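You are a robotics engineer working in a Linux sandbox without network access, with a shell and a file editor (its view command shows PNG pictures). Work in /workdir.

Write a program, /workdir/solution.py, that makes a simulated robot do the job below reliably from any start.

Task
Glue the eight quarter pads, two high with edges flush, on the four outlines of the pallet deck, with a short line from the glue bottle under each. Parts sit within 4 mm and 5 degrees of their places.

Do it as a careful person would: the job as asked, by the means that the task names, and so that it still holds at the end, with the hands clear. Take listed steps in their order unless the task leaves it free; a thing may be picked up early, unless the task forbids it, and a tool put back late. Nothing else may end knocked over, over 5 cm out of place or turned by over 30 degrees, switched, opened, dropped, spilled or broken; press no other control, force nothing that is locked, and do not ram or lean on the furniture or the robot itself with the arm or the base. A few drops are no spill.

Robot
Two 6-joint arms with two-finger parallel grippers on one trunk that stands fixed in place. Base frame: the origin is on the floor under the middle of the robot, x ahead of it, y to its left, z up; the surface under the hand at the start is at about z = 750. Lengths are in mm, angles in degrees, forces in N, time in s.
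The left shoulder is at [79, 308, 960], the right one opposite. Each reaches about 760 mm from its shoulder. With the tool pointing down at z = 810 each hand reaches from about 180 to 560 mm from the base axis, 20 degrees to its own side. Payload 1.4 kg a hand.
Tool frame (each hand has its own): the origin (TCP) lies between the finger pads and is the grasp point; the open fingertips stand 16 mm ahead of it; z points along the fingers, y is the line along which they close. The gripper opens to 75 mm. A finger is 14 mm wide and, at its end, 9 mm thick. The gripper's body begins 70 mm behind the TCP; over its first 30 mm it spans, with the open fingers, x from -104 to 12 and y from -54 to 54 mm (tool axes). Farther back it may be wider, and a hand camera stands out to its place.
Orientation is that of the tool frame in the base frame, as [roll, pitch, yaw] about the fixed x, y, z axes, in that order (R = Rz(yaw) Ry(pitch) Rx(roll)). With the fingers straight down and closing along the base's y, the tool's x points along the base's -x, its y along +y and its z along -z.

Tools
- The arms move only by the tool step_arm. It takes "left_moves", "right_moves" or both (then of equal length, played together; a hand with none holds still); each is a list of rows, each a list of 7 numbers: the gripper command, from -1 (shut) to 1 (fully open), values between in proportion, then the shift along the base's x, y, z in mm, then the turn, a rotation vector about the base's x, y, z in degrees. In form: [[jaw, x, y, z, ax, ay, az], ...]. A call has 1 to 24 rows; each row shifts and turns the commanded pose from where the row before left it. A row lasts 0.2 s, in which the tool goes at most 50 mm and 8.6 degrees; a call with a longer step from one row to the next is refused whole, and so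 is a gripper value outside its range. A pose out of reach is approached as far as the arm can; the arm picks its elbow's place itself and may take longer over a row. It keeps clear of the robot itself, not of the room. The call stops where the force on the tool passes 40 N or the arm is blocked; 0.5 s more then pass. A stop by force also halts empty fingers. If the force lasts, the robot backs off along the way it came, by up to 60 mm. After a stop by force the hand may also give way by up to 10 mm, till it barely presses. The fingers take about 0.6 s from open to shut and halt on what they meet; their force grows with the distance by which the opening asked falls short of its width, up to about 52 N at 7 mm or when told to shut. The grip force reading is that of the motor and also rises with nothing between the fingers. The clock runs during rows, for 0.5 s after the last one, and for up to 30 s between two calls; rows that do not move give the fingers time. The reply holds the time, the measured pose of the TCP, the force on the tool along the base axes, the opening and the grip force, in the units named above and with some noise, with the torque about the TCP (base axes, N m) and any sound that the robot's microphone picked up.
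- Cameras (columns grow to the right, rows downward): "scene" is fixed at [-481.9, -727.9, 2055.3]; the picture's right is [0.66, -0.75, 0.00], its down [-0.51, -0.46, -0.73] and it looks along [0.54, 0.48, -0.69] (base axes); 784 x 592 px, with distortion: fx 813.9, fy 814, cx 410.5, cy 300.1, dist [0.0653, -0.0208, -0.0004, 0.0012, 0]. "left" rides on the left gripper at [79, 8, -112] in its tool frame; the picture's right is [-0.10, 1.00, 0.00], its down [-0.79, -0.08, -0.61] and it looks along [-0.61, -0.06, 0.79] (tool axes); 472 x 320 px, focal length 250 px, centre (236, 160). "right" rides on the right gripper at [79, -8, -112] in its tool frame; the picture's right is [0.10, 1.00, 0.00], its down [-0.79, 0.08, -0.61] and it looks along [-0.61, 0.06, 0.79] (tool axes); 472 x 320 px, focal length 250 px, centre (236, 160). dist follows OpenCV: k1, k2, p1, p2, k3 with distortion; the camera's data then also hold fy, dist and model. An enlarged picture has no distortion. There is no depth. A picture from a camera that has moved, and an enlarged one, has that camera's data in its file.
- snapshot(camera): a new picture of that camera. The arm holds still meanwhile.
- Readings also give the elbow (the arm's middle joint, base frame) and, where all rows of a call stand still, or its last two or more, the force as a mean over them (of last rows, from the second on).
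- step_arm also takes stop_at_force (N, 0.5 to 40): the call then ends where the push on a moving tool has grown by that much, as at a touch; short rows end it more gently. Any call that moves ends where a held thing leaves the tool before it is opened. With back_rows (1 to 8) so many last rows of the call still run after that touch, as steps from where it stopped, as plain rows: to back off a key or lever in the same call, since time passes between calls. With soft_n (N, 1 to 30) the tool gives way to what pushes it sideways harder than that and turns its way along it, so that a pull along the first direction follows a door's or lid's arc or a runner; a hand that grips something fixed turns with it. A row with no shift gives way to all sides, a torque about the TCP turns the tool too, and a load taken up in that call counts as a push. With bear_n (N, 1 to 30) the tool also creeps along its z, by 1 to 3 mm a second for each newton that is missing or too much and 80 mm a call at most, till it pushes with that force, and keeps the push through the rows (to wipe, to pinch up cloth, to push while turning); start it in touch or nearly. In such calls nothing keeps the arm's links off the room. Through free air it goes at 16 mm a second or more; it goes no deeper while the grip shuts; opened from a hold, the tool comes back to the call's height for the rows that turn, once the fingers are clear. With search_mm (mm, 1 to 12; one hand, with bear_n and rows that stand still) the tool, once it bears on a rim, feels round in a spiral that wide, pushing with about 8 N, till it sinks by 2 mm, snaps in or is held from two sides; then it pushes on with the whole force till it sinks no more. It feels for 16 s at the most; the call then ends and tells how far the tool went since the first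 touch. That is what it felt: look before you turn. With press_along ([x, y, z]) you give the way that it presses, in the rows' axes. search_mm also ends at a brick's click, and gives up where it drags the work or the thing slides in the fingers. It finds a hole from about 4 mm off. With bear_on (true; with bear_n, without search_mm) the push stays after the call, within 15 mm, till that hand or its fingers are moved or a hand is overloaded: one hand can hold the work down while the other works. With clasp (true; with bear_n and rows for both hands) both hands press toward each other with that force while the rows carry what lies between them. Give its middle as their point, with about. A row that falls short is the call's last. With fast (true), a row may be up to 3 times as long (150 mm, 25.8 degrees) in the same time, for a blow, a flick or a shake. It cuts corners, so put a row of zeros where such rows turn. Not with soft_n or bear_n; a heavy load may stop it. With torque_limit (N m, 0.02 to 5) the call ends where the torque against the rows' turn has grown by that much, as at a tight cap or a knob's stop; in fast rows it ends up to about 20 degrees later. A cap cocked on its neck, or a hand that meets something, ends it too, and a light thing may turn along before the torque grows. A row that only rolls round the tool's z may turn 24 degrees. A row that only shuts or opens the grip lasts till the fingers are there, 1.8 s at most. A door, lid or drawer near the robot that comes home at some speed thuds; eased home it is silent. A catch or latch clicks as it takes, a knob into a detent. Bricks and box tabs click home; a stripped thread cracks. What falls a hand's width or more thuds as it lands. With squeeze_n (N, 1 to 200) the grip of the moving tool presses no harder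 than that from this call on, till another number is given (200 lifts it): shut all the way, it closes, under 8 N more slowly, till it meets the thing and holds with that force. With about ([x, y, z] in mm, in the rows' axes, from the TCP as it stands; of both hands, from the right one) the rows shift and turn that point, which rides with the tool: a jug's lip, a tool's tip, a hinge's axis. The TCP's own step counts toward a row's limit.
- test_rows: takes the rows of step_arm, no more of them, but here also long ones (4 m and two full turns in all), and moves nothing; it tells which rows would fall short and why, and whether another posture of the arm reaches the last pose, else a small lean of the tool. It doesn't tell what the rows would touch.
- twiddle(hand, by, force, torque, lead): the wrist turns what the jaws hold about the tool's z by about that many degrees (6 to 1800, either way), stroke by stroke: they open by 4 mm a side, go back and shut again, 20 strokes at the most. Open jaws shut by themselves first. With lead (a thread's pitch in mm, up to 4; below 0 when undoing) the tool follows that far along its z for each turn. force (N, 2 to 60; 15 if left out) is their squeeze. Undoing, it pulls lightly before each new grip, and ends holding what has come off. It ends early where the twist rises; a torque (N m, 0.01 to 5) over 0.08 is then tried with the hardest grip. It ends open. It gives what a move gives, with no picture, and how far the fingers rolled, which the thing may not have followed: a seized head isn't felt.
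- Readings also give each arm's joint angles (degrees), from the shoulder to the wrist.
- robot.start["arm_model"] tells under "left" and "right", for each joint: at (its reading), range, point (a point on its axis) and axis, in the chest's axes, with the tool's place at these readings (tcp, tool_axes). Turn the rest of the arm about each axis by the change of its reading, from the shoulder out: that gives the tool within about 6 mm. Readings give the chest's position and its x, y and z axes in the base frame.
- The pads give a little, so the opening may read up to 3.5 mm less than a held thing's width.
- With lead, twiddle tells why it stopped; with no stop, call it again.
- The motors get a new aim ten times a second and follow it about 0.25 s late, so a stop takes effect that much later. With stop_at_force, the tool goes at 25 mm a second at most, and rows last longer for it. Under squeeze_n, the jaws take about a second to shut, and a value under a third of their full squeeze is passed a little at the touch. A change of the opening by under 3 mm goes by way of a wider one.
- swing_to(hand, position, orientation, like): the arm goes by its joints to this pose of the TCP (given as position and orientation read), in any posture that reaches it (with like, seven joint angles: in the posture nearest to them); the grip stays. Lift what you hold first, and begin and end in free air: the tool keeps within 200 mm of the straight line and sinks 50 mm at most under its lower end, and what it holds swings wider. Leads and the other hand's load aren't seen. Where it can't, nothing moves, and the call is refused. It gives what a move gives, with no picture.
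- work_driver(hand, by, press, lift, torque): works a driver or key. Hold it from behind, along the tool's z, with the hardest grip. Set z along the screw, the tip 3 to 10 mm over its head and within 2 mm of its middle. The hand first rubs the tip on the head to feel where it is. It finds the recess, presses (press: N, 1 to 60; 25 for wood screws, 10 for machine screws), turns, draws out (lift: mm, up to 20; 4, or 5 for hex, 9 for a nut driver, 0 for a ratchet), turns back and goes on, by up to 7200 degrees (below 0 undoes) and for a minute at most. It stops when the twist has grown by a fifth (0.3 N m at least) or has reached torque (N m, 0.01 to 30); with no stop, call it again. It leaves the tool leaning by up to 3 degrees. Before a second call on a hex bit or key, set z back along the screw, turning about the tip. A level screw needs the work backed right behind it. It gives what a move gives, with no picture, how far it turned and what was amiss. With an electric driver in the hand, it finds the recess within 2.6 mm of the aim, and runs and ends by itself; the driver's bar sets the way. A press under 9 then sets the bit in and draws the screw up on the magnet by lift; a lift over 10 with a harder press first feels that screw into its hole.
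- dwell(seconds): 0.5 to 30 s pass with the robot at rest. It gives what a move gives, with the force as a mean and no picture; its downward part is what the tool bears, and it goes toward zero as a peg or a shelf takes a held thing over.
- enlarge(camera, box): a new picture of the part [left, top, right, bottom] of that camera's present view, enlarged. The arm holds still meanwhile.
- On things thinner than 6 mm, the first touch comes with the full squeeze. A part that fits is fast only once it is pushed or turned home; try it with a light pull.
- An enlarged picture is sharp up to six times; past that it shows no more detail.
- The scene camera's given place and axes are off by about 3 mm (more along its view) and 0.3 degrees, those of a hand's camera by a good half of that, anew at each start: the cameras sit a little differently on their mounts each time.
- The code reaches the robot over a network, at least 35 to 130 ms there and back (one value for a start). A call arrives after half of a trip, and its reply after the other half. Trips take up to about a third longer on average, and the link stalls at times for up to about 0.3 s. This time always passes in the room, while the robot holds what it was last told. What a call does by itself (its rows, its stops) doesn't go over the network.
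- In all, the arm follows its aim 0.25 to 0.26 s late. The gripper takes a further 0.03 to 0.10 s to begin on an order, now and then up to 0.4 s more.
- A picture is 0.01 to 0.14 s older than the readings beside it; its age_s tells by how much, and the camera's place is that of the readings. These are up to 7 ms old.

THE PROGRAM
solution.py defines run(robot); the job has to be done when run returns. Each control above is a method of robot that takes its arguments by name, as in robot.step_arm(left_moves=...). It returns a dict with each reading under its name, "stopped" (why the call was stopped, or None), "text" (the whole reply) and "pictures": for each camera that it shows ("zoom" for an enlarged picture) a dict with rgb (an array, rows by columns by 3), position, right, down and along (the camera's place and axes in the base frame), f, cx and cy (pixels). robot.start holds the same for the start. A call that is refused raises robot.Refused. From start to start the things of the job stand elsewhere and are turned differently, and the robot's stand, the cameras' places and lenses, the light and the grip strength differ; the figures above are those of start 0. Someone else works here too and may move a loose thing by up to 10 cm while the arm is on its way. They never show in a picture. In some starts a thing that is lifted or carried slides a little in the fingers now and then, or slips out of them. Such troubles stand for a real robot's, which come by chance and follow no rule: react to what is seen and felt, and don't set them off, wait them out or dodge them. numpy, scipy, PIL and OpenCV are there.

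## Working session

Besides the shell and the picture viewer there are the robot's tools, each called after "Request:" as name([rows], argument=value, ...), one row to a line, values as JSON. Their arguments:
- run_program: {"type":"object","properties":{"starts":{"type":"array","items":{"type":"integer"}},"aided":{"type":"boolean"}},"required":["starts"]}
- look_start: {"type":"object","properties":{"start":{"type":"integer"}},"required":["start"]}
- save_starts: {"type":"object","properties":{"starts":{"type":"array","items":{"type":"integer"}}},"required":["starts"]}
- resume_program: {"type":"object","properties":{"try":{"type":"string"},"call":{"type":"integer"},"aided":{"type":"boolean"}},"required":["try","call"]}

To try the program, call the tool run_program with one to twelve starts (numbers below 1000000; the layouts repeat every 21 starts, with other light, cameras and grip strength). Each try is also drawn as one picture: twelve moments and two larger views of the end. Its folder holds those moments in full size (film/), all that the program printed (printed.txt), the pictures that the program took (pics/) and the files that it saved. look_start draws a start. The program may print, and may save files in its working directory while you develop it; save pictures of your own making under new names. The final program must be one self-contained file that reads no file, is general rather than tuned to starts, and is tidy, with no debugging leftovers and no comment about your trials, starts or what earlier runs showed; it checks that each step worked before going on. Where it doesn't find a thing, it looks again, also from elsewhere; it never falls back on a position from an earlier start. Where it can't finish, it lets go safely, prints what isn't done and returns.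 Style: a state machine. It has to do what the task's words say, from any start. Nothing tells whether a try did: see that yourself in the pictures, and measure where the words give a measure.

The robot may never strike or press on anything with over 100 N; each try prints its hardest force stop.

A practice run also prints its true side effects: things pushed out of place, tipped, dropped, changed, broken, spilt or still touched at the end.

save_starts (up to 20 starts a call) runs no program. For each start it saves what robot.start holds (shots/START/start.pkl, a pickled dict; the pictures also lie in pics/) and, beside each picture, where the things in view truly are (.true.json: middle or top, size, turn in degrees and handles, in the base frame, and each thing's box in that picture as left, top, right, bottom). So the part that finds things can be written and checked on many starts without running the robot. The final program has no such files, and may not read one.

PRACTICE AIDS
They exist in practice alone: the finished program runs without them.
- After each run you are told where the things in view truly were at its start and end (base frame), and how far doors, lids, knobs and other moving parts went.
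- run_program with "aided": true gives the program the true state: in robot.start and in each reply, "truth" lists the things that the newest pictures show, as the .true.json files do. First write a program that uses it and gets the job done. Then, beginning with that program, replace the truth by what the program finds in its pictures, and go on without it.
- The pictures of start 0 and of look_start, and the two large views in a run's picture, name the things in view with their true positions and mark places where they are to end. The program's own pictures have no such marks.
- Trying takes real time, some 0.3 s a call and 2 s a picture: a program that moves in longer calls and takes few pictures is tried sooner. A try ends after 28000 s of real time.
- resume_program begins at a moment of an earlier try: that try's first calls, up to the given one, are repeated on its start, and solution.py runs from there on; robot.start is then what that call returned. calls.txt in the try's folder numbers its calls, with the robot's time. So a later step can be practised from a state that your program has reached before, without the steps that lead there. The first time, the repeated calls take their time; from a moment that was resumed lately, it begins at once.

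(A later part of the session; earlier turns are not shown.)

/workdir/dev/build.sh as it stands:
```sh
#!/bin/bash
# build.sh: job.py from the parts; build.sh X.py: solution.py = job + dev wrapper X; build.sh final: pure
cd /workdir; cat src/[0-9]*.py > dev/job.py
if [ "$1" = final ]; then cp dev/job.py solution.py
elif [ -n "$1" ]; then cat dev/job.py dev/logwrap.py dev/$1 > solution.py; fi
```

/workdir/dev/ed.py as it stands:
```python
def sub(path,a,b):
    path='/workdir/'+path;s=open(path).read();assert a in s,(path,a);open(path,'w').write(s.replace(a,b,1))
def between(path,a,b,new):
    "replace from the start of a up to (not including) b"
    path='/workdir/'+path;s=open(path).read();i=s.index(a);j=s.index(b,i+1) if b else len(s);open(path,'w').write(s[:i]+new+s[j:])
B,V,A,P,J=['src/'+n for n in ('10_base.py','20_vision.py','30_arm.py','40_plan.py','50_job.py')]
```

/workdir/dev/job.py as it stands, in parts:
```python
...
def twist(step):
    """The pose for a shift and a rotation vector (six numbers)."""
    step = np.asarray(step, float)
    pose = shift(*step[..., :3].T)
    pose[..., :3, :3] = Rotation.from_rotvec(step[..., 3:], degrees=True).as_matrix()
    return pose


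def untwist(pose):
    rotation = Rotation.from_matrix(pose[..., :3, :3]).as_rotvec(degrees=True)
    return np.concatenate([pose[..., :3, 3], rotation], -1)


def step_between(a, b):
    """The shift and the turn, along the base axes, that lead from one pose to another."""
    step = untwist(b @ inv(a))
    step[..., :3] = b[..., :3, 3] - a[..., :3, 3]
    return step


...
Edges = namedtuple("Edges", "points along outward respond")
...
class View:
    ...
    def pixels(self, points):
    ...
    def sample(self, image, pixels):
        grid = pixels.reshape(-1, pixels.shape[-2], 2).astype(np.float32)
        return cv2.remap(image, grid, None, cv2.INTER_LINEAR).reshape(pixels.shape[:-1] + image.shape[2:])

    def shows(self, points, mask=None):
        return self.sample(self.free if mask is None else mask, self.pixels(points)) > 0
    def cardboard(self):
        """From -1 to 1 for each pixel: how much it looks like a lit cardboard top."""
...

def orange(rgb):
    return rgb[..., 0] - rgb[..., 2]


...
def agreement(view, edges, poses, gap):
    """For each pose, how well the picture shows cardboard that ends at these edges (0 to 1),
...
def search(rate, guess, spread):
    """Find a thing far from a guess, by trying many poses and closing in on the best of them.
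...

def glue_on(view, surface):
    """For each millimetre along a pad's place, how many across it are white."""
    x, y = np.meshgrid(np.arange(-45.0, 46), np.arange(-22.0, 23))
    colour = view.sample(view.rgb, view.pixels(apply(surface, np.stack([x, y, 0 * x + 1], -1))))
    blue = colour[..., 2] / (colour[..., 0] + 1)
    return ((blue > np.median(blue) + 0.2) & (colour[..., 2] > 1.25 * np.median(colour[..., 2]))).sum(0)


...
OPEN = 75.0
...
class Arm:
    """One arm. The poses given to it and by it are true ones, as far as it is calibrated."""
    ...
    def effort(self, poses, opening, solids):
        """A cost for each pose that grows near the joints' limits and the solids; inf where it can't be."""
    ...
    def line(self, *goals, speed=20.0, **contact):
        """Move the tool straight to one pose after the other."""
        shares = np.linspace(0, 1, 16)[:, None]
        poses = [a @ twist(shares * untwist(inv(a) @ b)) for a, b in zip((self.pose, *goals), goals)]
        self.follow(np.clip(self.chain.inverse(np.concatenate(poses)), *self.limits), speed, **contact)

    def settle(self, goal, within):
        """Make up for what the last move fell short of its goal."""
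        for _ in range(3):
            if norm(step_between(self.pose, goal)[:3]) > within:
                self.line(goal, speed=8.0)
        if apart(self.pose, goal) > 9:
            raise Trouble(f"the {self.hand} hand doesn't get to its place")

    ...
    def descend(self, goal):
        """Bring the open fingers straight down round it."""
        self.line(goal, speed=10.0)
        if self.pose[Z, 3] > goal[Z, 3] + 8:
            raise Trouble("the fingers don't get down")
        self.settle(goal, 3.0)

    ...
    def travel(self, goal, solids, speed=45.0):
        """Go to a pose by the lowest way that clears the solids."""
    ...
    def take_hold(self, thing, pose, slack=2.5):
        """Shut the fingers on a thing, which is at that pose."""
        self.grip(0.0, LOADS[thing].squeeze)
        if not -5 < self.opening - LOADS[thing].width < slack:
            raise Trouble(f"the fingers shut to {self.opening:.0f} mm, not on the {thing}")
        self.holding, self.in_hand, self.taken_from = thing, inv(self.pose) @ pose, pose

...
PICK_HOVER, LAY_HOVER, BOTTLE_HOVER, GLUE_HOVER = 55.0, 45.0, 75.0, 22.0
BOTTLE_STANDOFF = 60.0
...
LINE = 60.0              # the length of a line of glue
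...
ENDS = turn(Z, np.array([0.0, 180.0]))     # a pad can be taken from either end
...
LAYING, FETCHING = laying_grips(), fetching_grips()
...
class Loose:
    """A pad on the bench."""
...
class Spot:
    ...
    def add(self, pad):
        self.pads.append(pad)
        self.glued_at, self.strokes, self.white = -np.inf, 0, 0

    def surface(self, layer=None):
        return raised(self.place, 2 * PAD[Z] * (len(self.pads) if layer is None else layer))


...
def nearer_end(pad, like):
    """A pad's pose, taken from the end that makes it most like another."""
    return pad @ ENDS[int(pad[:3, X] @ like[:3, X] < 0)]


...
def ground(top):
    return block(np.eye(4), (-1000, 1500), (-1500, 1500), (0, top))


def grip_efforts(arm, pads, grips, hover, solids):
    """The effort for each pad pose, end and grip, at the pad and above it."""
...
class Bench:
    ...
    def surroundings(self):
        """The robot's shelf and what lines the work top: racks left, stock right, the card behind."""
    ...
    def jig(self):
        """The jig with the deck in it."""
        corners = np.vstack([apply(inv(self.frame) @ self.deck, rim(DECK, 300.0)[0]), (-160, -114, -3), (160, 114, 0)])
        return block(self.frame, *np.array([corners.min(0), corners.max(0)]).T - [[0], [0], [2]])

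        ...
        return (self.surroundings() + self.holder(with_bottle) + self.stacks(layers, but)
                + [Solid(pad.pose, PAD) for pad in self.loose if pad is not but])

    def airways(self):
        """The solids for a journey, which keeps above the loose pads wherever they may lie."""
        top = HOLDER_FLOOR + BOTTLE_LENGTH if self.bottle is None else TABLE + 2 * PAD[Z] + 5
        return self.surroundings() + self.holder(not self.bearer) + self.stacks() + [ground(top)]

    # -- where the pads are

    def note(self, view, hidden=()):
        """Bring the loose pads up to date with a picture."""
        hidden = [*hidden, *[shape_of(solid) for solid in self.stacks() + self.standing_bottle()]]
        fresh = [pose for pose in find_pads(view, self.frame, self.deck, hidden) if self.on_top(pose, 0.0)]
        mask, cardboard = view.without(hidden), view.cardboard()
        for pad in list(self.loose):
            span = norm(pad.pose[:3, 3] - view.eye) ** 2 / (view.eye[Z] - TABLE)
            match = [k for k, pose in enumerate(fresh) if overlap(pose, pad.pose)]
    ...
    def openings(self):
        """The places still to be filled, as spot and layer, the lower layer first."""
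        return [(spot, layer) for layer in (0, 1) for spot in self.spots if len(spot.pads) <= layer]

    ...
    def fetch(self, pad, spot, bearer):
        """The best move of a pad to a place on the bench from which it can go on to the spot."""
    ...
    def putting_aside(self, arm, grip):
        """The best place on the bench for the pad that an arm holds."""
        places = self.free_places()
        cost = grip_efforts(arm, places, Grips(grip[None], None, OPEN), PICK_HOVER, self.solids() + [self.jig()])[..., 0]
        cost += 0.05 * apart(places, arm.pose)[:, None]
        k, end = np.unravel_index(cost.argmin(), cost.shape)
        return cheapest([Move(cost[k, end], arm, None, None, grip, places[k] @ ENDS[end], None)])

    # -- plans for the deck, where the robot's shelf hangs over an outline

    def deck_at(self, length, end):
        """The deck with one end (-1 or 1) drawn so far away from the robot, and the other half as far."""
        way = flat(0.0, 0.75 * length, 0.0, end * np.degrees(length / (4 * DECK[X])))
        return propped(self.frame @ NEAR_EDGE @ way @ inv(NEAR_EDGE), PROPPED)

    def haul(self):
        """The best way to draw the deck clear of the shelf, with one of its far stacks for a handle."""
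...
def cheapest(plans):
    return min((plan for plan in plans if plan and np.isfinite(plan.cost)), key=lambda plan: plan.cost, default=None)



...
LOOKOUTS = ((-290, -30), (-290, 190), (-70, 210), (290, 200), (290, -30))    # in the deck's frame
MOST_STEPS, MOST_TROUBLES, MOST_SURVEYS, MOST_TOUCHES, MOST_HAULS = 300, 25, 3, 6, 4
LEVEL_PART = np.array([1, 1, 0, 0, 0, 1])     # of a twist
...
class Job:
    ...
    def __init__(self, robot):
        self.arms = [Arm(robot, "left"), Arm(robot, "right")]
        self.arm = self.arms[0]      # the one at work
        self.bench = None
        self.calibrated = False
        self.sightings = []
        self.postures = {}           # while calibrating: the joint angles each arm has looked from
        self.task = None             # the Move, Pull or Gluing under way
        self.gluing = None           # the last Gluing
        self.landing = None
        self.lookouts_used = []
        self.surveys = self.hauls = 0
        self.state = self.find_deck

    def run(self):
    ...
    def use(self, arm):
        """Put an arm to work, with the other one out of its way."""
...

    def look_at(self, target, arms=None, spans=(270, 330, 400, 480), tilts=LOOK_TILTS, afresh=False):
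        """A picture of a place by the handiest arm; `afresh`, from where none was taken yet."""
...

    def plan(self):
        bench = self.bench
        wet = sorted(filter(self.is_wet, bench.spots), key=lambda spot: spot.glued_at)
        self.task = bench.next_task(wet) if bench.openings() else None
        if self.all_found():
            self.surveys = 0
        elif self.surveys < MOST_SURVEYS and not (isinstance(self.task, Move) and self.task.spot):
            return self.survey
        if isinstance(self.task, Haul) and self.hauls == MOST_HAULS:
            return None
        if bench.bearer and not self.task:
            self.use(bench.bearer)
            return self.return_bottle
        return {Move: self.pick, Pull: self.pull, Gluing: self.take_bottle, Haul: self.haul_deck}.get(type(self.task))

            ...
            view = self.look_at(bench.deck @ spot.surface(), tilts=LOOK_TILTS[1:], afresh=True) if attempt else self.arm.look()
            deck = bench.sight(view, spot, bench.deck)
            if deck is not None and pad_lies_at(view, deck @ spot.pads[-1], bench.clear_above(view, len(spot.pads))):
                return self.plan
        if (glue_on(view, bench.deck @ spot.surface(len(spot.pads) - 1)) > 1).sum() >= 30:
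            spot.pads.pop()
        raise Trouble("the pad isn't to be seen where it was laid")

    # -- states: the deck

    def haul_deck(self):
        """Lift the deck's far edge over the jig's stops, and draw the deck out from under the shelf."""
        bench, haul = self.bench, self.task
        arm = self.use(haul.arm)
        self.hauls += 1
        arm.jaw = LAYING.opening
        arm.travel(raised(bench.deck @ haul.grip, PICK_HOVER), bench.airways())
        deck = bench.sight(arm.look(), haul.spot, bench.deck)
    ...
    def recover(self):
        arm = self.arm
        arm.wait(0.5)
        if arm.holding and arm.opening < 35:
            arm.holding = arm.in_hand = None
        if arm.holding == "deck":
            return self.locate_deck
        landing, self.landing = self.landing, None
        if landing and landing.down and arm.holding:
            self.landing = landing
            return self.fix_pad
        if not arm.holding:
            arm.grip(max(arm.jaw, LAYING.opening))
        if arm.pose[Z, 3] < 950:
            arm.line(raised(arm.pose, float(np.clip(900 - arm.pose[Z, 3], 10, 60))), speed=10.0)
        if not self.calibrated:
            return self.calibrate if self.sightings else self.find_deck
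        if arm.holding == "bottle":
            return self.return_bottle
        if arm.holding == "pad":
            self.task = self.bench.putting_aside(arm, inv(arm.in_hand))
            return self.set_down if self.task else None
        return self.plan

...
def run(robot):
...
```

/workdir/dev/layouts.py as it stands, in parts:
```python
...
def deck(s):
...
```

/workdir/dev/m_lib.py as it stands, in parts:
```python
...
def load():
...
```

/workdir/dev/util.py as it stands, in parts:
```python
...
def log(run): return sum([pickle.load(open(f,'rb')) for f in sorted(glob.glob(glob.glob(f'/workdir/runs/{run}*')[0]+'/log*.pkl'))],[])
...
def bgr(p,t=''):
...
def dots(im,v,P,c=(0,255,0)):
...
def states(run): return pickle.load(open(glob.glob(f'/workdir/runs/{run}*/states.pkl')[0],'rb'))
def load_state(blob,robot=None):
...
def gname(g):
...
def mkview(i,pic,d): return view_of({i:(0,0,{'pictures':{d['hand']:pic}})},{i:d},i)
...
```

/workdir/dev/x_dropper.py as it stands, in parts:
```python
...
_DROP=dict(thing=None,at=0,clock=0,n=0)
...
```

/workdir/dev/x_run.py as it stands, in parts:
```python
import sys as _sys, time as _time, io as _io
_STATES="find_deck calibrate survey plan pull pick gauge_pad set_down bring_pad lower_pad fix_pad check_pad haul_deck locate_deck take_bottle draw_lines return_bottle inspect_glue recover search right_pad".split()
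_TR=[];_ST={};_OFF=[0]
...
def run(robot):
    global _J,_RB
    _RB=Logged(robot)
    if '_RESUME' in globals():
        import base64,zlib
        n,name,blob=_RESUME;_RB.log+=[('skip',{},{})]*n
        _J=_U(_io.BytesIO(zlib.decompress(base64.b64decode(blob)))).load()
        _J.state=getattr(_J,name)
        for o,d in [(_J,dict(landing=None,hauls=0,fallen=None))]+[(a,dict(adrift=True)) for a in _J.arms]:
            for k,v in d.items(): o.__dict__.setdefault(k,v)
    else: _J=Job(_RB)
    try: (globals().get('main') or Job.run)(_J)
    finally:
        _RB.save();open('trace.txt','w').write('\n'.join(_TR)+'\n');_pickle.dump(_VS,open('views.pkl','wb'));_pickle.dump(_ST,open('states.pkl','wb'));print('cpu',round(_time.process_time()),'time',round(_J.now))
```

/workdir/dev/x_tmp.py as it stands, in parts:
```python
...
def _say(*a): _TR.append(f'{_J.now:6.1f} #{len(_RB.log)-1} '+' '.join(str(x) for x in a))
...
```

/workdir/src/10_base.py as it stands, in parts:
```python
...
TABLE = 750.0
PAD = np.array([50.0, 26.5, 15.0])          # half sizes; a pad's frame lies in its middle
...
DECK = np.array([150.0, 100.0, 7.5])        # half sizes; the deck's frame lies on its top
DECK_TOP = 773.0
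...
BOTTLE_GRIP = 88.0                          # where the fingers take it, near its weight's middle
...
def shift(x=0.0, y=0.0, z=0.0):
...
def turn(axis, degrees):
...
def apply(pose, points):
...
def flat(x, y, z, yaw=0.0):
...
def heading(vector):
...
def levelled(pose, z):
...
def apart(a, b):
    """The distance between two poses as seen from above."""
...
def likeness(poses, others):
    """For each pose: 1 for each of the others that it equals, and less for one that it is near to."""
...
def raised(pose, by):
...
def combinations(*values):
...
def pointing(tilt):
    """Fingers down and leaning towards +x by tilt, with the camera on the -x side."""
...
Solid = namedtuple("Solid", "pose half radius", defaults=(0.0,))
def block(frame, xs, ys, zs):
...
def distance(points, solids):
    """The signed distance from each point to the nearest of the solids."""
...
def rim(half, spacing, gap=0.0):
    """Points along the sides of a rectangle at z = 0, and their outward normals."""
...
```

View /workdir/tmp/m.png

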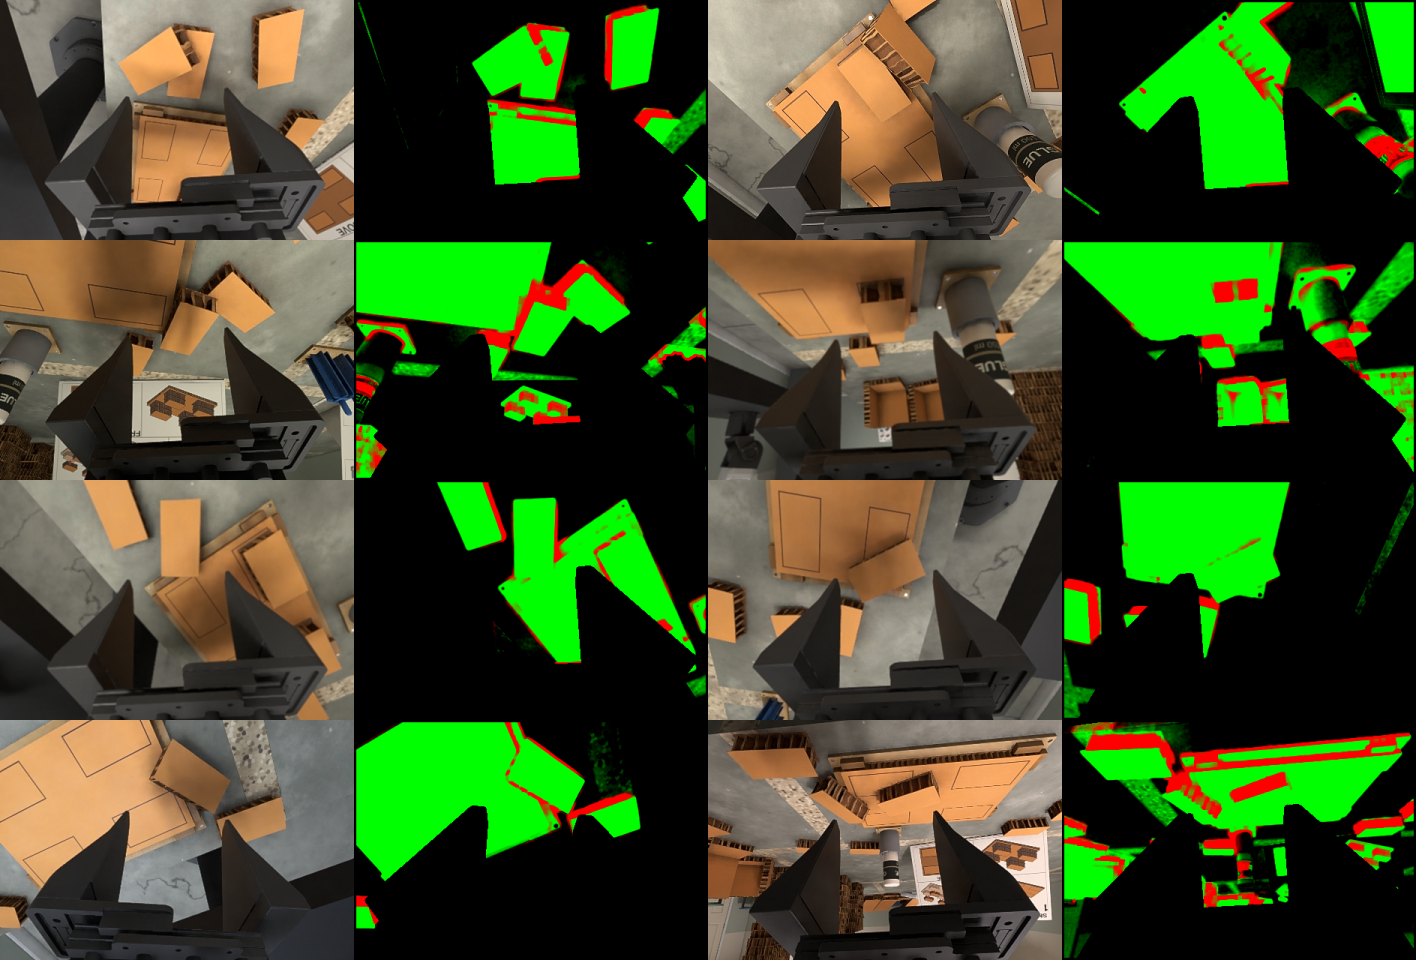

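```bash
cd /workdir/dev; cat > fallen.py <<'E'
from util import *

def roughness(view):
    """From 0 to 1 for each pixel: how much it looks like the open honeycomb of a pad's side; -1 off cardboard."""
    level = np.log(view.smooth[..., 0] + 10)
    local = cv2.morphologyEx(level, cv2.MORPH_GRADIENT, np.ones((3, 3), np.uint8))
    rough = np.clip((cv2.GaussianBlur(local, (0, 0), 1.5) - 0.05) / 0.12, 0, 1)
    tinted = np.clip((orange(view.smooth) / (view.smooth[..., 0] + 10) - 0.15) / 0.15, 0, 1)
    return tinted * (1 - rough) * view.free, cv2.dilate(tinted, np.ones((5, 5), np.uint8)) * np.maximum(rough, np.clip(-view.cardboard(),0,1)*0.5) * view.free

def find_fallen_pad(views, near, solids):
    points, normals = rim(PAD, 13.0, 6.0)
    edges = Edges(points + [0, 0, PAD[Z]], np.cross([0, 0, 1.0], normals), normals, None)
    top = np.c_[combinations((-38, -13, 13, 38), (-15, 0, 15)).T, [PAD[Z]] * 12]
    under = top * [1.3, 1.7, -1]
    maps = [roughness(view) for view in views]

    def rate(poses, gap):
        total = 0
        for view, (liner, comb) in zip(views, maps):
            towards = apply(inv(poses), [view.eye]) - points
            facing = np.clip((towards * normals).sum(-1) / norm(towards, axis=-1) - 0.1, 0, 0.5)
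            sides = (facing * (2 * view.sample(comb, view.pixels(apply(poses, points))) - 1)).mean(-1)
            total += agreement(view, edges, poses, gap) + W[0] * view.sample(liner, view.pixels(apply(poses, top))).mean(-1) + W[1] * sides
        rest = distance(apply(poses, np.vstack([under, points, 0.7*top*[1,1,0]])), solids).min(-1)
        return total / len(views) - W[2] * np.maximum(np.abs(rest) - 1.5 * gap, 0)

    x, y, z, yaw = combinations(*[np.arange(-150.0, 151, 12)] * 2, np.array([20, 38, 53, 68]) + TABLE, np.arange(0, 180, 15))
    poses = flat(x + near[X, 3], y + near[Y, 3], z, yaw)
    scores, found = rate(poses, 7.0), []
    for _ in range(6):
        best = poses[scores.argmax()]
        found.append(search(rate, best, (8, 8, 7, 12, 9, 7)))
        scores[likeness(poses, [best]) > 0.3] = -np.inf
    return sorted(found, key=lambda f: -f[1])
W=[0.4,2.0,0.04]
def one(s):
    C=[c for c in pickle.load(open('/workdir/tmp/drops.pkl','rb')) if c['s']==s and c['thing']=='pad'];known=[];out=[];D=layouts.deck(s);old=[]
    for c in C:
        J=load_state(c['state']);b=J.bench;vs=[mkview(*p) for p in c['pics']]
        if J.task.pad in b.loose: b.loose.remove(J.task.pad)
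        near=vs[0].tool
        solids=[ground(TABLE),Solid(b.deck@shift(z=-7.5),DECK),block(b.frame,(-165,165),(-120,120),(0,8))]+[Solid(p.pose,PAD) for p in b.loose]+[Solid(k,PAD) for k in known]
        t0=time.time();f=find_fallen_pad(vs[1:],near,solids);pose,score=f[0]
        p=inv(b.deck)@pose
        T=[(norm(apply(inv(D),[t['centre']])[0]-p[:3,3]),t) for t in c['truth'] if t['name']=='quarter pad'];d,t=min(T,key=lambda x:x[0])
        dy=(heading(p[:3,0])-t['yaw']+heading(D[:3,0])+90)%180-90
        other=[round(x[1],2) for x in f if apart(x[0],pose)>25][:1]
        out.append((f"{s} {c['i']} score {score:.2f} {other} at {p[:3,3].round()} tilt {np.degrees(np.arccos(p[2,2])):.0f} | miss {d:.1f} yaw {dy:.0f} tilt {t['tilt']} {time.time()-t0:.1f}s",[]))
        for v in vs[1:]:
            im=bgr(v,f"{s} {c['i']} {score:.2f}");dots(im,v,apply(pose,rim(PAD,6.)[0]+[0,0,15]));out[-1][1].append(im)
        if d<10: known.append(pose)
    return out
if __name__=='__main__':
    from multiprocessing import Pool
    R=sum(Pool(4).map(one,(1,2,5,6,21,25,29,32)),[])
    for r in R: print(r[0])
    pickle.dump(R,open('/workdir/tmp/fallen.pkl','wb'))
E
nproc; OMP_NUM_THREADS=1 python fallen.py
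```

```text
2
1 62 score 1.10 [] at [87. 41. 15.] tilt 1 | miss 2.2 yaw -1 tilt 0 18.0s
1 81 score 1.37 [np.float64(1.06)] at [-260.  -82.   15.] tilt 26 | miss 2.5 yaw 0 tilt 26 16.4s
1 99 score 1.20 [np.float64(0.82)] at [299.   8.  -9.] tilt 1 | miss 2.5 yaw 0 tilt 0 20.0s
1 121 score 1.12 [np.float64(0.79)] at [-87. -57.  15.] tilt 0 | miss 0.7 yaw -0 tilt 0 17.6s
1 142 score 1.42 [np.float64(0.93)] at [201. -65.  -4.] tilt 6 | miss 1.1 yaw -0 tilt 6 19.4s
2 62 score 1.05 [np.float64(0.85)] at [ 83. -61.  13.] tilt 0 | miss 3.0 yaw 0 tilt 0 19.5s
2 81 score 1.25 [np.float64(1.16)] at [ 89. -61.  46.] tilt 4 | miss 3.5 yaw -3 tilt 0 18.0s
2 100 score 1.02 [np.float64(0.9)] at [ 84. -59.  -1.] tilt 28 | miss 16.6 yaw -1 tilt 0 16.4s
2 129 score 1.20 [np.float64(0.86)] at [-88.  66.  14.] tilt 1 | miss 1.1 yaw 0 tilt 0 17.0s
2 146 score 1.49 [np.float64(1.33)] at [-259.    4.   -7.] tilt 2 | miss 2.6 yaw -0 tilt 0 18.1s
5 73 score 1.29 [np.float64(0.85)] at [ 87. -60.  16.] tilt 0 | miss 0.9 yaw 0 tilt 0 19.1s
5 97 score 1.11 [np.float64(1.01)] at [ 90. -58.  47.] tilt 9 | miss 3.6 yaw 0 tilt 0 16.8s
5 115 score 1.16 [np.float64(0.97)] at [-118.  -68.   16.] tilt 3 | miss 1.1 yaw 0 tilt 0 17.7s
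5 134 score 1.03 [np.float64(1.01)] at [-87. -66.  -2.] tilt 0 | miss 36.2 yaw 59 tilt 0 20.1s
5 152 score 1.25 [np.float64(1.06)] at [-113.  -47.   44.] tilt 3 | miss 1.5 yaw 1 tilt 0 16.2s
6 61 score 1.24 [np.float64(0.85)] at [170. -30.   7.] tilt 15 | miss 2.2 yaw 0 tilt 21 18.1s
6 83 score 1.43 [np.float64(0.94)] at [-361.   87.   -6.] tilt 1 | miss 2.1 yaw 0 tilt 0 18.8s
6 102 score 1.22 [np.float64(0.94)] at [ 44. -43.  15.] tilt 2 | miss 1.1 yaw 1 tilt 0 18.5s
6 120 score 1.12 [np.float64(1.03)] at [-89. -63.  14.] tilt 2 | miss 1.1 yaw -1 tilt 0 18.8s
6 137 score 1.27 [np.float64(0.62)] at [-277. -102.   -6.] tilt 3 | miss 2.1 yaw -0 tilt 0 16.4s
21 73 score 1.45 [np.float64(0.94)] at [-85.  65.  16.] tilt 0 | miss 1.0 yaw -0 tilt 0 20.6s
21 91 score 1.07 [np.float64(0.93)] at [-105.  118.    1.] tilt 30 | miss 16.5 yaw -3 tilt 54 19.1s
21 113 score 1.17 [np.float64(1.14)] at [ 96. -62.  15.] tilt 2 | miss 3.3 yaw -1 tilt 0 19.2s
21 132 score 1.44 [np.float64(1.41)] at [-292.   49.   -5.] tilt 1 | miss 4.7 yaw -0 tilt 0 19.8s
21 153 score 1.24 [np.float64(0.92)] at [ 89. -61.  44.] tilt 0 | miss 1.9 yaw -0 tilt 0 20.1s
25 48 score 1.47 [np.float64(0.98)] at [ 293. -117.   -7.] tilt 2 | miss 2.4 yaw -0 tilt 0 19.7s
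25 72 score 1.11 [np.float64(0.7)] at [-91.  69.  14.] tilt 1 | miss 1.3 yaw -0 tilt 0 16.0s
25 89 score 1.33 [np.float64(0.98)] at [345. -21.  -7.] tilt 2 | miss 2.8 yaw -1 tilt 0 20.3s
25 114 score 1.17 [np.float64(0.8)] at [ 94. -59.  14.] tilt 1 | miss 2.1 yaw -0 tilt 0 23.8s
25 133 score 1.30 [np.float64(0.8)] at [ 6. 92. 14.] tilt 2 | miss 1.1 yaw -0 tilt 0 20.8s
29 58 score 1.43 [np.float64(0.73)] at [268.  93.  -7.] tilt 1 | miss 3.3 yaw -0 tilt 0 18.7s
29 78 score 1.02 [np.float64(0.96)] at [ 85. -60.  14.] tilt 1 | miss 1.5 yaw 0 tilt 0 19.2s
29 94 score 1.28 [np.float64(0.92)] at [-240. -111.  -10.] tilt 1 | miss 2.3 yaw -1 tilt 0 20.0s
29 116 score 1.46 [np.float64(0.77)] at [-174.   64.   19.] tilt 4 | miss 1.2 yaw 0 tilt 5 21.6s
29 135 score 1.18 [np.float64(1.09)] at [ 90. -61.  49.] tilt 11 | miss 3.9 yaw 0 tilt 0 20.4s
32 65 score 1.08 [np.float64(0.9)] at [89. 63. 15.] tilt 2 | miss 1.1 yaw -0 tilt 0 20.9s
32 85 score 1.24 [np.float64(0.89)] at [-282.  -68.   -7.] tilt 1 | miss 2.6 yaw -0 tilt 0 18.6s
32 107 score 1.08 [np.float64(0.78)] at [-88.  67.  17.] tilt 5 | miss 3.4 yaw -1 tilt 0 19.7s
32 125 score 1.23 [np.float64(1.03)] at [-196.  -21.    4.] tilt 12 | miss 2.5 yaw -0 tilt 14 20.7s
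32 149 score 1.21 [np.float64(0.95)] at [-100.  -32.   26.] tilt 29 | miss 2.4 yaw -1 tilt 36 18.1s
```

```bash
cd /workdir/dev; cat > t55.py <<'E'
from util import *
def upright(b, lying):
    solids = b.solids(with_bottle=False) + [b.jig(), ground(TABLE - 2)]
    rolls = lying @ turn(Z, np.arange(0, 360, 10.0))
    homes = shift(*b.bottle[:3, 3]) @ turn(Z, np.arange(0, 360, 10.0))
    out=[]
    for arm, tilt, height in product(b.arms, (-85, -70, -55, 60, 70, 85), (BOTTLE_GRIP, BOTTLE_GRIP + 18)):
        grip = shift(z=height) @ pointing(tilt)
        take = np.max([arm.effort(tools, OPEN, solids) for tools in (rolls @ grip, raised(rolls @ grip, PICK_HOVER))], 0)
        take += 60 * np.abs((rolls @ grip)[:, Z, Y]) + np.where((rolls @ grip)[:, Z, Z] < -0.5, 0, np.inf)
        put = np.max([arm.effort(tools, OPEN, solids) for tools in (homes @ grip, raised(homes @ grip, BOTTLE_HOVER), homes @ grip @ shift(z=-BOTTLE_STANDOFF))], 0)
        out.append((take.min()+put.min(),take.min(),put.min(),tilt,height))
    return out
rng=np.random.default_rng(0);N=0;ok=0;tk=0
from collections import Counter
cnt=Counter()
for s in range(78,90):
    S=states(f'042_start{s}');ks=[k for k,(n,_) in S.items() if n=='take_bottle'];line=[]
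    for k in ks[:1]+ks[-1:]:
        b=load_state(S[k][1]).bench;n=0
        while n<6:
            x,y=rng.uniform(-220,260),rng.uniform(-110,260)
            z=DECK_TOP if abs(x)<150 and abs(y)<100 else TABLE
            lying=levelled(b.frame@shift(x,y),z+21)@turn(Z,rng.uniform(0,360))@turn(Y,90.)@shift(z=-80.)
            if distance(apply(lying,[(0,0,h) for h in (30,60,90,120)]),b.solids(with_bottle=False)+[b.jig()]).min()<20.5: continue
            o=upright(b,lying);n+=1;N+=1;m=min(o);ok+=np.isfinite(m[0]);t=min(x[1] for x in o);tk+=np.isfinite(t)
            line.append(f'{m[0]:.0f}' if np.isfinite(m[0]) else ('T' if np.isfinite(t) else '-'));cnt[m[3:]]+=np.isfinite(m[0])
        line.append('put '+' '.join(f'{min(x[2] for x in o if x[3]==t):.0f}' for t in (-85,-70,-55,60,70,85))+' |')
    print(s%21,*line)
print(N,ok,tk,cnt)
E
python t55.py
```

```text
15 22 - - 13 17 - put inf inf 10 0 0 1 | T - - 21 - - put inf inf 10 0 0 1 |
16 - T T - - - put inf inf inf 1 0 2 | T - T - - - put inf inf inf 0 0 12 |
17 - - 13 31 T 28 put inf inf 18 0 0 1 | T 26 - 38 - T put inf inf 19 0 0 4 |
18 - 12 12 T T T put inf inf inf 1 0 3 | - - - - - - put inf inf inf 1 0 1 |
19 17 14 14 27 - 11 put inf inf 32 0 0 3 | - - - 40 - - put inf inf 30 0 0 2 |
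20 12 16 - - - 12 put inf inf 15 0 0 8 | - - - - T 31 put inf inf 15 0 0 7 |
0 T T 16 - 12 17 put inf inf inf 1 0 15 | 24 - T T - - put inf inf inf 1 2 2 |
1 14 - 37 - 30 12 put inf inf inf 0 0 8 | - - - T - - put inf inf inf 0 0 3 |
2 - 28 12 41 15 17 put inf 23 18 0 0 14 | - 12 - - - - put inf inf 24 0 0 1 |
3 - T 17 - T T put inf inf inf 1 0 5 | 18 - - - - - put inf inf inf 1 1 1 |
4 12 33 19 14 12 11 put inf 3 2 0 0 9 | 36 18 12 - 13 13 put inf 6 2 0 2 15 |
5 12 11 - 11 31 - put inf 23 13 0 0 11 | 27 - - - - - put inf inf 12 0 0 4 |
144 53 73 Counter({(70, 106.0): np.int64(13), (60, 106.0): np.int64(11), (-55, 88.0): np.int64(11), (70, 88.0): np.int64(8), (85, 106.0): np.int64(5), (-55, 106.0): np.int64(2), (-70, 106.0): np.int64(1), (85, 88.0): np.int64(1), (-70, 88.0): np.int64(1), (-85, 106.0): np.int64(0)})
```

```bash
cd /workdir/dev; cat > e.py <<'E'
from ed import *
sub(V,"""def orange(rgb):""",'''    def textures(self):
        """From 0 to 1 for each pixel: how much it looks like smooth cardboard, and like a pad's open side."""
        red = self.smooth[..., 0] + 10
        contrast = cv2.GaussianBlur(cv2.morphologyEx(np.log(red), cv2.MORPH_GRADIENT, np.ones((3, 3))), (0, 0), 1.5)
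        rough = np.clip((contrast - 0.05) / 0.12, 0, 1)
        tinted = np.clip((orange(self.smooth) / red - 0.15) / 0.15, 0, 1) * self.free
        return tinted * (1 - rough), cv2.dilate(tinted, np.ones((5, 5))) * np.maximum(rough, -0.5 * self.cardboard())


def orange(rgb):''')
sub(V,"""astype(np.float32)


    def textures""","""astype(np.float32)

    def textures""")
sub(V,"def glue_on(view, surface):",'''def find_fallen_pad(views, near, supports):
    """A pad that rests anyhow on the supports, by several pictures; None unless they clearly show one."""
    sides, normals = rim(PAD, 13.0, 6.0)
    edges = Edges(sides + PAD * [0, 0, 1], np.cross([0, 0, 1.0], normals), normals, None)
    top = combinations((-38, -13, 13, 38), (-15, 0, 15), [PAD[Z]]).T
    textures = [view.textures() for view in views]

    def gap(poses):
        return np.abs(distance(apply(poses, np.vstack([sides, top * [1.3, 1.7, -1]])), supports).min(-1))

    def rate(poses, leeway):
        scores = []
        for view, (smooth, rough) in zip(views, textures):
            towards = apply(inv(poses), [view.eye]) - sides
            facing = np.clip((towards * normals).sum(-1) / norm(towards, axis=-1) - 0.1, 0, 0.5)
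            scores.append(agreement(view, edges, poses, leeway)
                          + 0.4 * view.sample(smooth, view.pixels(apply(poses, top))).mean(-1)
                          + (facing * (4 * view.sample(rough, view.pixels(apply(poses, sides))) - 2)).mean(-1))
        return np.mean(scores, 0) - 0.04 * np.maximum(gap(poses) - 1.5 * leeway, 0)

    x, y, z, yaw = combinations(*[np.arange(-156, 157, 12)] * 2, (20, 38, 53, 68, 98), np.arange(0, 180, 15))
    poses = flat(near[X, 3] + x, near[Y, 3] + y, TABLE + z, yaw)
    poses = poses[gap(poses) < 17]
    scores, found = np.concatenate([rate(part, 7.0) for part in np.array_split(poses, 4)]), []
    for _ in range(6):
        best = poses[scores.argmax()]
        found.append(search(rate, best, (8, 8, 7, 12, 9, 7)))
        scores[likeness(poses, [best]) > 0.3] = -np.inf
    pose, score = max(found, key=lambda item: item[1])
    return pose if score > 0.95 else None


def glue_on(view, surface):''')
sub(P,"""    # -- where the pads are
""",'''    def supports(self):
        """What a falling pad can come to rest on."""
        return [ground(TABLE), block(self.frame, (-165, 165), (-120, 120), (0, 8)),
                block(self.deck, *np.c_[-DECK, DECK][:2], (-40, 0)), *self.solids()[len(self.surroundings()):]]

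    # -- where the pads are
''')
sub(J,"""        self.landing = None
        self.lookouts_used""","""        self.landing = None
        self.fallen = []             # where a pad was lost, once for each try left to get it back
        self.lookouts_used""")
sub(J,"""    # -- states: the deck
""",'''    def seek_pad(self):
        """Look for a pad that has slipped out of the fingers. It may lie on the deck, or lean on something."""
        bench, near = self.bench, levelled(self.fallen.pop(), DECK_TOP)
        views = [self.look_at(near, afresh=True) for _ in range(3)]
        pose = find_fallen_pad(views, near, bench.supports())
        if pose is None:
            return self.plan
        for spot in filter(self.is_wet, bench.spots):
            line = apply(bench.deck @ spot.surface(), np.linspace((-LINE / 2, 0, 0), (LINE / 2, 0, 0), 7))
            if (distance(line, [Solid(pose, PAD)]) < 3).sum() > 1:
                return self.keep_stuck_pad(spot, pose)
        pad = Loose(pose, 400.0, 2)
        if pose[Z, 3] < TABLE + PAD[Z] + 4:
            pad.pose, self.fallen = levelled(pose, TABLE + PAD[Z]), []
            bench.loose.append(pad)
            return self.plan
        bench.daring = np.inf
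        self.task = next(filter(None, (bench.fetch(pad, spot, bench.bearer) for spot, _ in bench.openings())), None)
        if not self.task:
            print("A pad has fallen where no hand can get at it.")
        return self.task and self.take_up_pad

    def keep_stuck_pad(self, spot, pose):
        """A pad that has fallen on glue can't be moved any more; it counts as laid if it is near its place."""
        place = raised(spot.surface(), PAD[Z])
        error = untwist(inv(place) @ nearer_end(inv(self.bench.deck) @ pose, place))
        print(f"A pad has fallen on the glue and sticks {norm(error[:2]):.0f} mm and {abs(error[5]):.0f} degrees off its place.")
        if norm(error[:2]) > 8 or norm(error[3:]) > 14:
            return None
        spot.add(place @ twist(error * LEVEL_PART))
        self.task, self.fallen = self.task._replace(spot=spot), []
        return self.check_pad

    def take_up_pad(self):
        move = self.task
        arm, goal = self.use(move.arm), move.start @ move.grip
        over = move.start @ raised(move.grip, 40.0)
        arm.jaw = OPEN
        arm.travel(over, self.bench.airways() + [Solid(move.start, PAD)])
        arm.settle(over, 2.0)
        arm.descend(goal)
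        arm.take_hold("pad", move.start, 15.0)
        arm.line(raised(goal, PICK_HOVER))
        self.fallen = []
        return self.set_down

    # -- states: the deck
''')
sub(J,"""        if arm.holding and arm.opening < 35:
            arm.holding = arm.in_hand = None
""","""        if arm.holding and arm.opening < 35:
            self.fallen = [arm.pose @ arm.in_hand] * MOST_SEARCHES * (arm.holding == "pad")
            arm.holding = arm.in_hand = None
""")
sub(J,"""    def plan(self):
        bench = self.bench
""","""    def plan(self):
        bench = self.bench
        if self.fallen:
            return self.seek_pad
""")
sub(J,"MOST_STEPS, MOST_TROUBLES, MOST_SURVEYS, MOST_TOUCHES, MOST_HAULS = 300, 25, 3, 6, 4","MOST_STEPS, MOST_TROUBLES, MOST_SURVEYS, MOST_SEARCHES, MOST_TOUCHES, MOST_HAULS = 300, 25, 3, 3, 6, 4")
E
PYTHONPATH=. python e.py; ./build.sh; sed -i 's/recover search right_pad"/recover seek_pad take_up_pad seek_bottle take_up_bottle"/; s/fallen=None/fallen=[]/' x_run.py; cat > t56.py <<'E'
from util import *
import job
sc=[];_s=job.search
def srch(*a):
    r=_s(*a);sc.append(r);return r
job.search=srch
def one(s):
    C=[c for c in pickle.load(open('/workdir/tmp/drops.pkl','rb')) if c['s']==s and c['thing']=='pad'];known=[];out=[];D=layouts.deck(s)
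    for c in C:
        J=load_state(c['state']);b=J.bench;vs=[mkview(*p) for p in c['pics']]
        if J.task.pad in b.loose: b.loose.remove(J.task.pad)
        t0=time.time();sc.clear();job.find_fallen_pad(vs[1:],vs[0].tool,b.supports()+[Solid(k,PAD) for k in known]);t1=time.time()-t0;pose,score=max(sc,key=lambda x:x[1])
        p=inv(b.deck)@pose
        T=[(norm(apply(inv(D),[t['centre']])[0]-p[:3,3]),t) for t in c['truth'] if t['name']=='quarter pad'];d,t=min(T,key=lambda x:x[0])
        sc.clear();job.find_fallen_pad(vs[1:],vs[0].tool,b.supports()+[Solid(k,PAD) for k in known+[pose]]);nul=max(x[1] for x in sc)
        b.daring=np.inf;pad=Loose(pose,400.,2);m=next(filter(None,(b.fetch(pad,spot,None) for spot,_ in b.openings()[:1])),None)
        out.append(f"{s} {c['i']} {score:.2f} null {nul:.2f} z {p[2,3]:.0f} miss {d:.1f} {t1:.0f}s {m and (gname(m.grip),round(m.cost))}")
        if d<20: known.append(pose)
    return out
from multiprocessing import Pool
print(*sum(Pool(2).map(one,(1,2,5,6,21,25,29,32)),[]),sep='\n')
E
OMP_NUM_THREADS=1 python t56.py
```

```text
1 62 1.11 null 1.11 z 14 miss 3.2 14s None
1 81 1.40 null 1.40 z -6 miss 3.3 12s None
1 99 1.21 null 1.20 z -9 miss 2.3 15s ('0/0', 53)
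1 121 1.12 null 1.12 z 15 miss 1.0 12s ('0/0', 38)
1 142 1.42 null 1.42 z -4 miss 1.2 16s ('0/24', 38)
2 62 1.04 null 1.05 z 13 miss 3.2 13s ('47/12', 74)
2 81 1.25 null 1.26 z 45 miss 4.0 11s ('0/0', 13)
2 100 1.42 null 1.42 z 46 miss 1.8 16s ('0/0', 14)
2 129 1.20 null 1.20 z 14 miss 1.1 13s ('0/0', 54)
2 146 1.50 null 1.50 z 14 miss 1.8 15s ('0/12', 41)
5 73 1.29 null 1.29 z 16 miss 1.2 15s ('0/0', 42)
5 97 1.11 null 1.11 z 47 miss 3.6 13s ('0/0', 9)
5 115 1.16 null 1.16 z 15 miss 0.9 12s ('0/0', 45)
5 134 1.30 null 1.03 z 41 miss 1.2 14s ('28/0', 31)
5 152 1.06 null 1.06 z 14 miss 1.0 14s ('0/0', 44)
6 61 1.32 null 1.32 z 8 miss 0.9 15s ('0/0', 22)
6 83 1.43 null 1.43 z -6 miss 1.9 14s ('36/0', 33)
6 102 1.39 null 1.39 z -8 miss 1.2 12s ('0/0', 27)
6 120 1.12 null 1.12 z 14 miss 1.2 14s ('0/0', 39)
6 137 1.27 null 1.27 z -6 miss 2.1 13s ('0/0', 2)
21 73 1.45 null 1.45 z 16 miss 1.0 14s ('0/0', 35)
21 91 1.11 null 1.11 z 15 miss 2.1 12s ('0/0r9', 49)
21 113 1.23 null 1.23 z 15 miss 0.3 12s ('0/0', 43)
21 132 1.57 null 1.58 z -6 miss 3.5 12s ('0/0r15', 100)
21 153 1.08 null 1.08 z 23 miss 10.2 13s ('0/0r-9', 38)
25 48 1.47 null 1.47 z -7 miss 2.2 13s ('0/0', 6)
25 72 1.11 null 1.11 z 15 miss 1.5 12s ('0/0', 34)
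25 89 1.45 null 1.45 z -7 miss 2.0 12s ('0/0', 7)
25 114 1.17 null 1.18 z 14 miss 2.5 15s ('0/0', 39)
25 133 1.30 null 1.30 z 14 miss 0.9 15s ('28/-20', 45)
29 58 1.43 null 1.43 z -7 miss 3.3 14s None
29 78 1.03 null 1.03 z 14 miss 1.5 13s ('47/0', 70)
29 94 1.27 null 1.27 z -9 miss 2.0 8s ('0/0', 14)
29 116 1.46 null 1.46 z 19 miss 1.2 8s ('28/12', 38)
29 135 1.18 null 1.19 z 49 miss 4.2 8s ('28/0', 32)
32 65 1.08 null 1.08 z 14 miss 2.1 14s ('28/0', 65)
32 85 1.23 null 1.23 z -7 miss 2.6 12s ('28/34', 60)
32 107 1.08 null 1.08 z 17 miss 3.3 8s ('0/12', 37)
32 125 1.23 null 1.23 z 5 miss 2.2 8s ('0/-20', 12)
32 149 1.29 null 1.29 z 4 miss 2.3 8s ('0/-20', 11)
```

```bash
cd /workdir/dev; cat > e.py <<'E'
from ed import *
sub(V,"np.vstack([sides, top * [1.3, 1.7, -1]])","np.vstack([sides, top * [1.3, 1.7, -1], top[1::3] * [1, 1, 0]])")
sub(V,"poses = poses[gap(poses) < 17]","poses = poses[gap(poses) < 14]")
sub(P,"""    # -- plans for the deck""",'''    def rescue(self, pad):
        """The best move of a pad that has fallen to that pose, to a free place on the bench."""
        moves, solids = [], self.solids(with_bottle=not self.bearer) + [self.jig(), ground(TABLE - 3)]
        for arm in [arm for arm in self.arms if arm is not self.bearer]:
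            costs = grip_efforts(arm, pad, FETCHING, PICK_HOVER, solids) + FETCHING.costs
            end, g = np.unravel_index(costs.argmin(), costs.shape)
            move = self.putting_aside(arm, FETCHING.poses[g])
            moves.append(move and move._replace(cost=costs.min(), start=pad @ ENDS[end]))
        return cheapest(moves)

    # -- plans for the deck''')
between(J,"        pad = Loose(pose, 400.0, 2)\n        if pose[Z","        if not self.task:\n            print(\"A pad has fallen where",'''        if pose[Z, 3] < TABLE + PAD[Z] + 4:
            self.fallen = []
            bench.loose.append(Loose(levelled(pose, TABLE + PAD[Z]), 400.0, 2))
            return self.plan
        self.task = bench.rescue(pose)
''')
E
PYTHONPATH=. python e.py; ./build.sh; sed -i 's/b.daring=np.inf;pad=.*$/m=b.rescue(pose)/' t56.py; OMP_NUM_THREADS=1 python t56.py | paste - -
```

```text
1 62 1.11 null 0.86 z 14 miss 3.2 8s ('47/0', 13)	1 81 1.30 null 1.04 z 13 miss 3.8 9s ('36/42r15', 54)
1 99 1.21 null 0.85 z -9 miss 2.3 10s ('0/0', 12)	1 121 1.12 null 0.78 z 15 miss 1.0 9s ('0/0', 10)
1 142 1.42 null 0.92 z -4 miss 1.2 10s ('0/24', 14)	2 62 1.04 null 0.89 z 13 miss 3.2 8s ('51/12', 14)
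2 81 1.25 null 1.16 z 45 miss 4.0 9s ('0/0', 1)	2 100 1.00 null 0.97 z 44 miss 0.5 10s ('0/0', 1)
2 129 1.20 null 0.82 z 14 miss 1.1 10s ('0/0', 13)	2 146 1.49 null 1.20 z -7 miss 3.4 9s ('0/0', 7)
5 73 1.29 null 0.87 z 16 miss 1.2 8s ('0/0', 8)	5 97 1.11 null 1.00 z 47 miss 3.6 8s ('0/0', 1)
5 115 1.16 null 0.87 z 15 miss 0.9 10s ('0/0', 13)	5 134 1.30 null 0.96 z 41 miss 1.2 13s ('28/0', 9)
5 152 1.02 null 0.82 z 14 miss 1.2 12s ('0/0', 13)	6 61 1.32 null 0.93 z 8 miss 0.9 8s ('0/-20', 5)
6 83 1.43 null 0.97 z -6 miss 1.9 8s ('28/12', 10)	6 102 1.23 null 0.98 z 14 miss 1.0 11s ('51/12', 14)
6 120 1.12 null 0.85 z 14 miss 1.2 12s ('0/0', 11)	6 137 1.27 null 0.87 z -6 miss 2.1 12s ('0/0', 8)
21 73 1.45 null 0.95 z 16 miss 1.0 11s ('0/0', 9)	21 91 1.09 null 0.77 z 3 miss 14.6 12s None
21 113 1.19 null 1.00 z 21 miss 55.7 12s ('15/0r9', 10)	21 132 1.44 null 1.42 z -5 miss 4.6 12s ('0/0', 7)
21 153 1.08 null 1.00 z 23 miss 10.2 10s ('0/0r-9', 10)	25 48 1.47 null 0.99 z -7 miss 2.2 11s ('0/0', 8)
25 72 1.11 null 0.88 z 15 miss 1.5 12s ('0/0', 10)	25 89 1.33 null 0.99 z -7 miss 2.6 11s ('28/0', 10)
25 114 1.17 null 0.77 z 14 miss 2.5 13s ('0/0', 12)	25 133 1.30 null 0.85 z 14 miss 0.9 11s ('28/-20', 13)
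29 58 1.43 null 1.01 z -7 miss 3.3 10s ('-20/0', 13)	29 78 1.03 null 0.92 z 14 miss 1.5 10s ('0/0', 14)
29 94 1.27 null 0.95 z -9 miss 2.0 11s ('0/0', 12)	29 116 1.46 null 1.15 z 19 miss 1.2 10s ('28/12', 7)
29 135 1.18 null 1.10 z 49 miss 4.2 10s ('0/0', 1)	32 65 1.08 null 0.95 z 14 miss 2.1 10s ('47/12', 13)
32 85 1.23 null 0.89 z -7 miss 2.6 11s ('28/34', 19)	32 107 1.08 null 0.78 z 17 miss 3.3 9s ('0/12', 10)
32 125 1.23 null 0.96 z 5 miss 2.2 11s ('0/-20', 5)	32 149 1.20 null 0.96 z 26 miss 2.0 10s ('0/0r-15', 11)
```

```bash
cd /workdir/dev; cat > x_droprun.py <<'E'

def main(J):
    rng=np.random.default_rng(int(abs(_RB.start['left_force'][0]*1000)+abs(_RB.start['right_position'][0]*10)))
    th=Arm.take_hold
    def hold(s,thing,*a):
        th(s,thing,*a);_DROP.update(thing='pad' if thing=='pad' and J.state.__name__=='pick' and rng.random()<0.4 else None,at=rng.uniform(6,26),clock=0)
    Arm.take_hold=hold
    J.run()
E
cat >> x_run.py <<'E'
_sr=search;_SR=[]
def search(*a):
    r=_sr(*a);_SR.append(r);return r
_ffp=find_fallen_pad
def find_fallen_pad(*a):
    _SR.clear();r=_ffp(*a);_say('  fallen',r is not None and untwist(inv(_J.bench.deck)@r).round(),np.round([x[1] for x in _SR],2));return r
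_se=Arm.settle
def _settle(s,goal,within):
    try: _se(s,goal,within)
    finally:
        if apart(s.pose,goal)>4: _say('  settle miss',step_between(s.pose,goal)[:3].round(1))
Arm.settle=_settle
_fo=Arm.follow
def _follow(s,path,*a,**k):
    lead=s.lead;ad=s.adrift;_fo(s,path,*a,**k)
    if k.get('free') and not ad and np.abs(path[-1]-s.q+lead).max()>2: _say('  RESYNC',(path[-1]-s.q).round(1),lead.round(1))
Arm.follow=_follow
E
cat x_run.py x_dropper.py x_droprun.py > x_tmp.py; ./build.sh x_tmp.py; python lint.py job.py
```

```text
unused masses in weight_moments
unused model in fit_deck
unused shares in paced
unused shares in line
unused pad in lay_costs
unused solids in lay_costs
unused solids in pick_efforts
unused busy in pick_efforts
unused layers in next_task
unused promised in next_task
unused spot in preparation
unused globals {'run'}
unknown attrs {'USUAL', 'place', 'pads'}
unused attrs {'__init__'}
```

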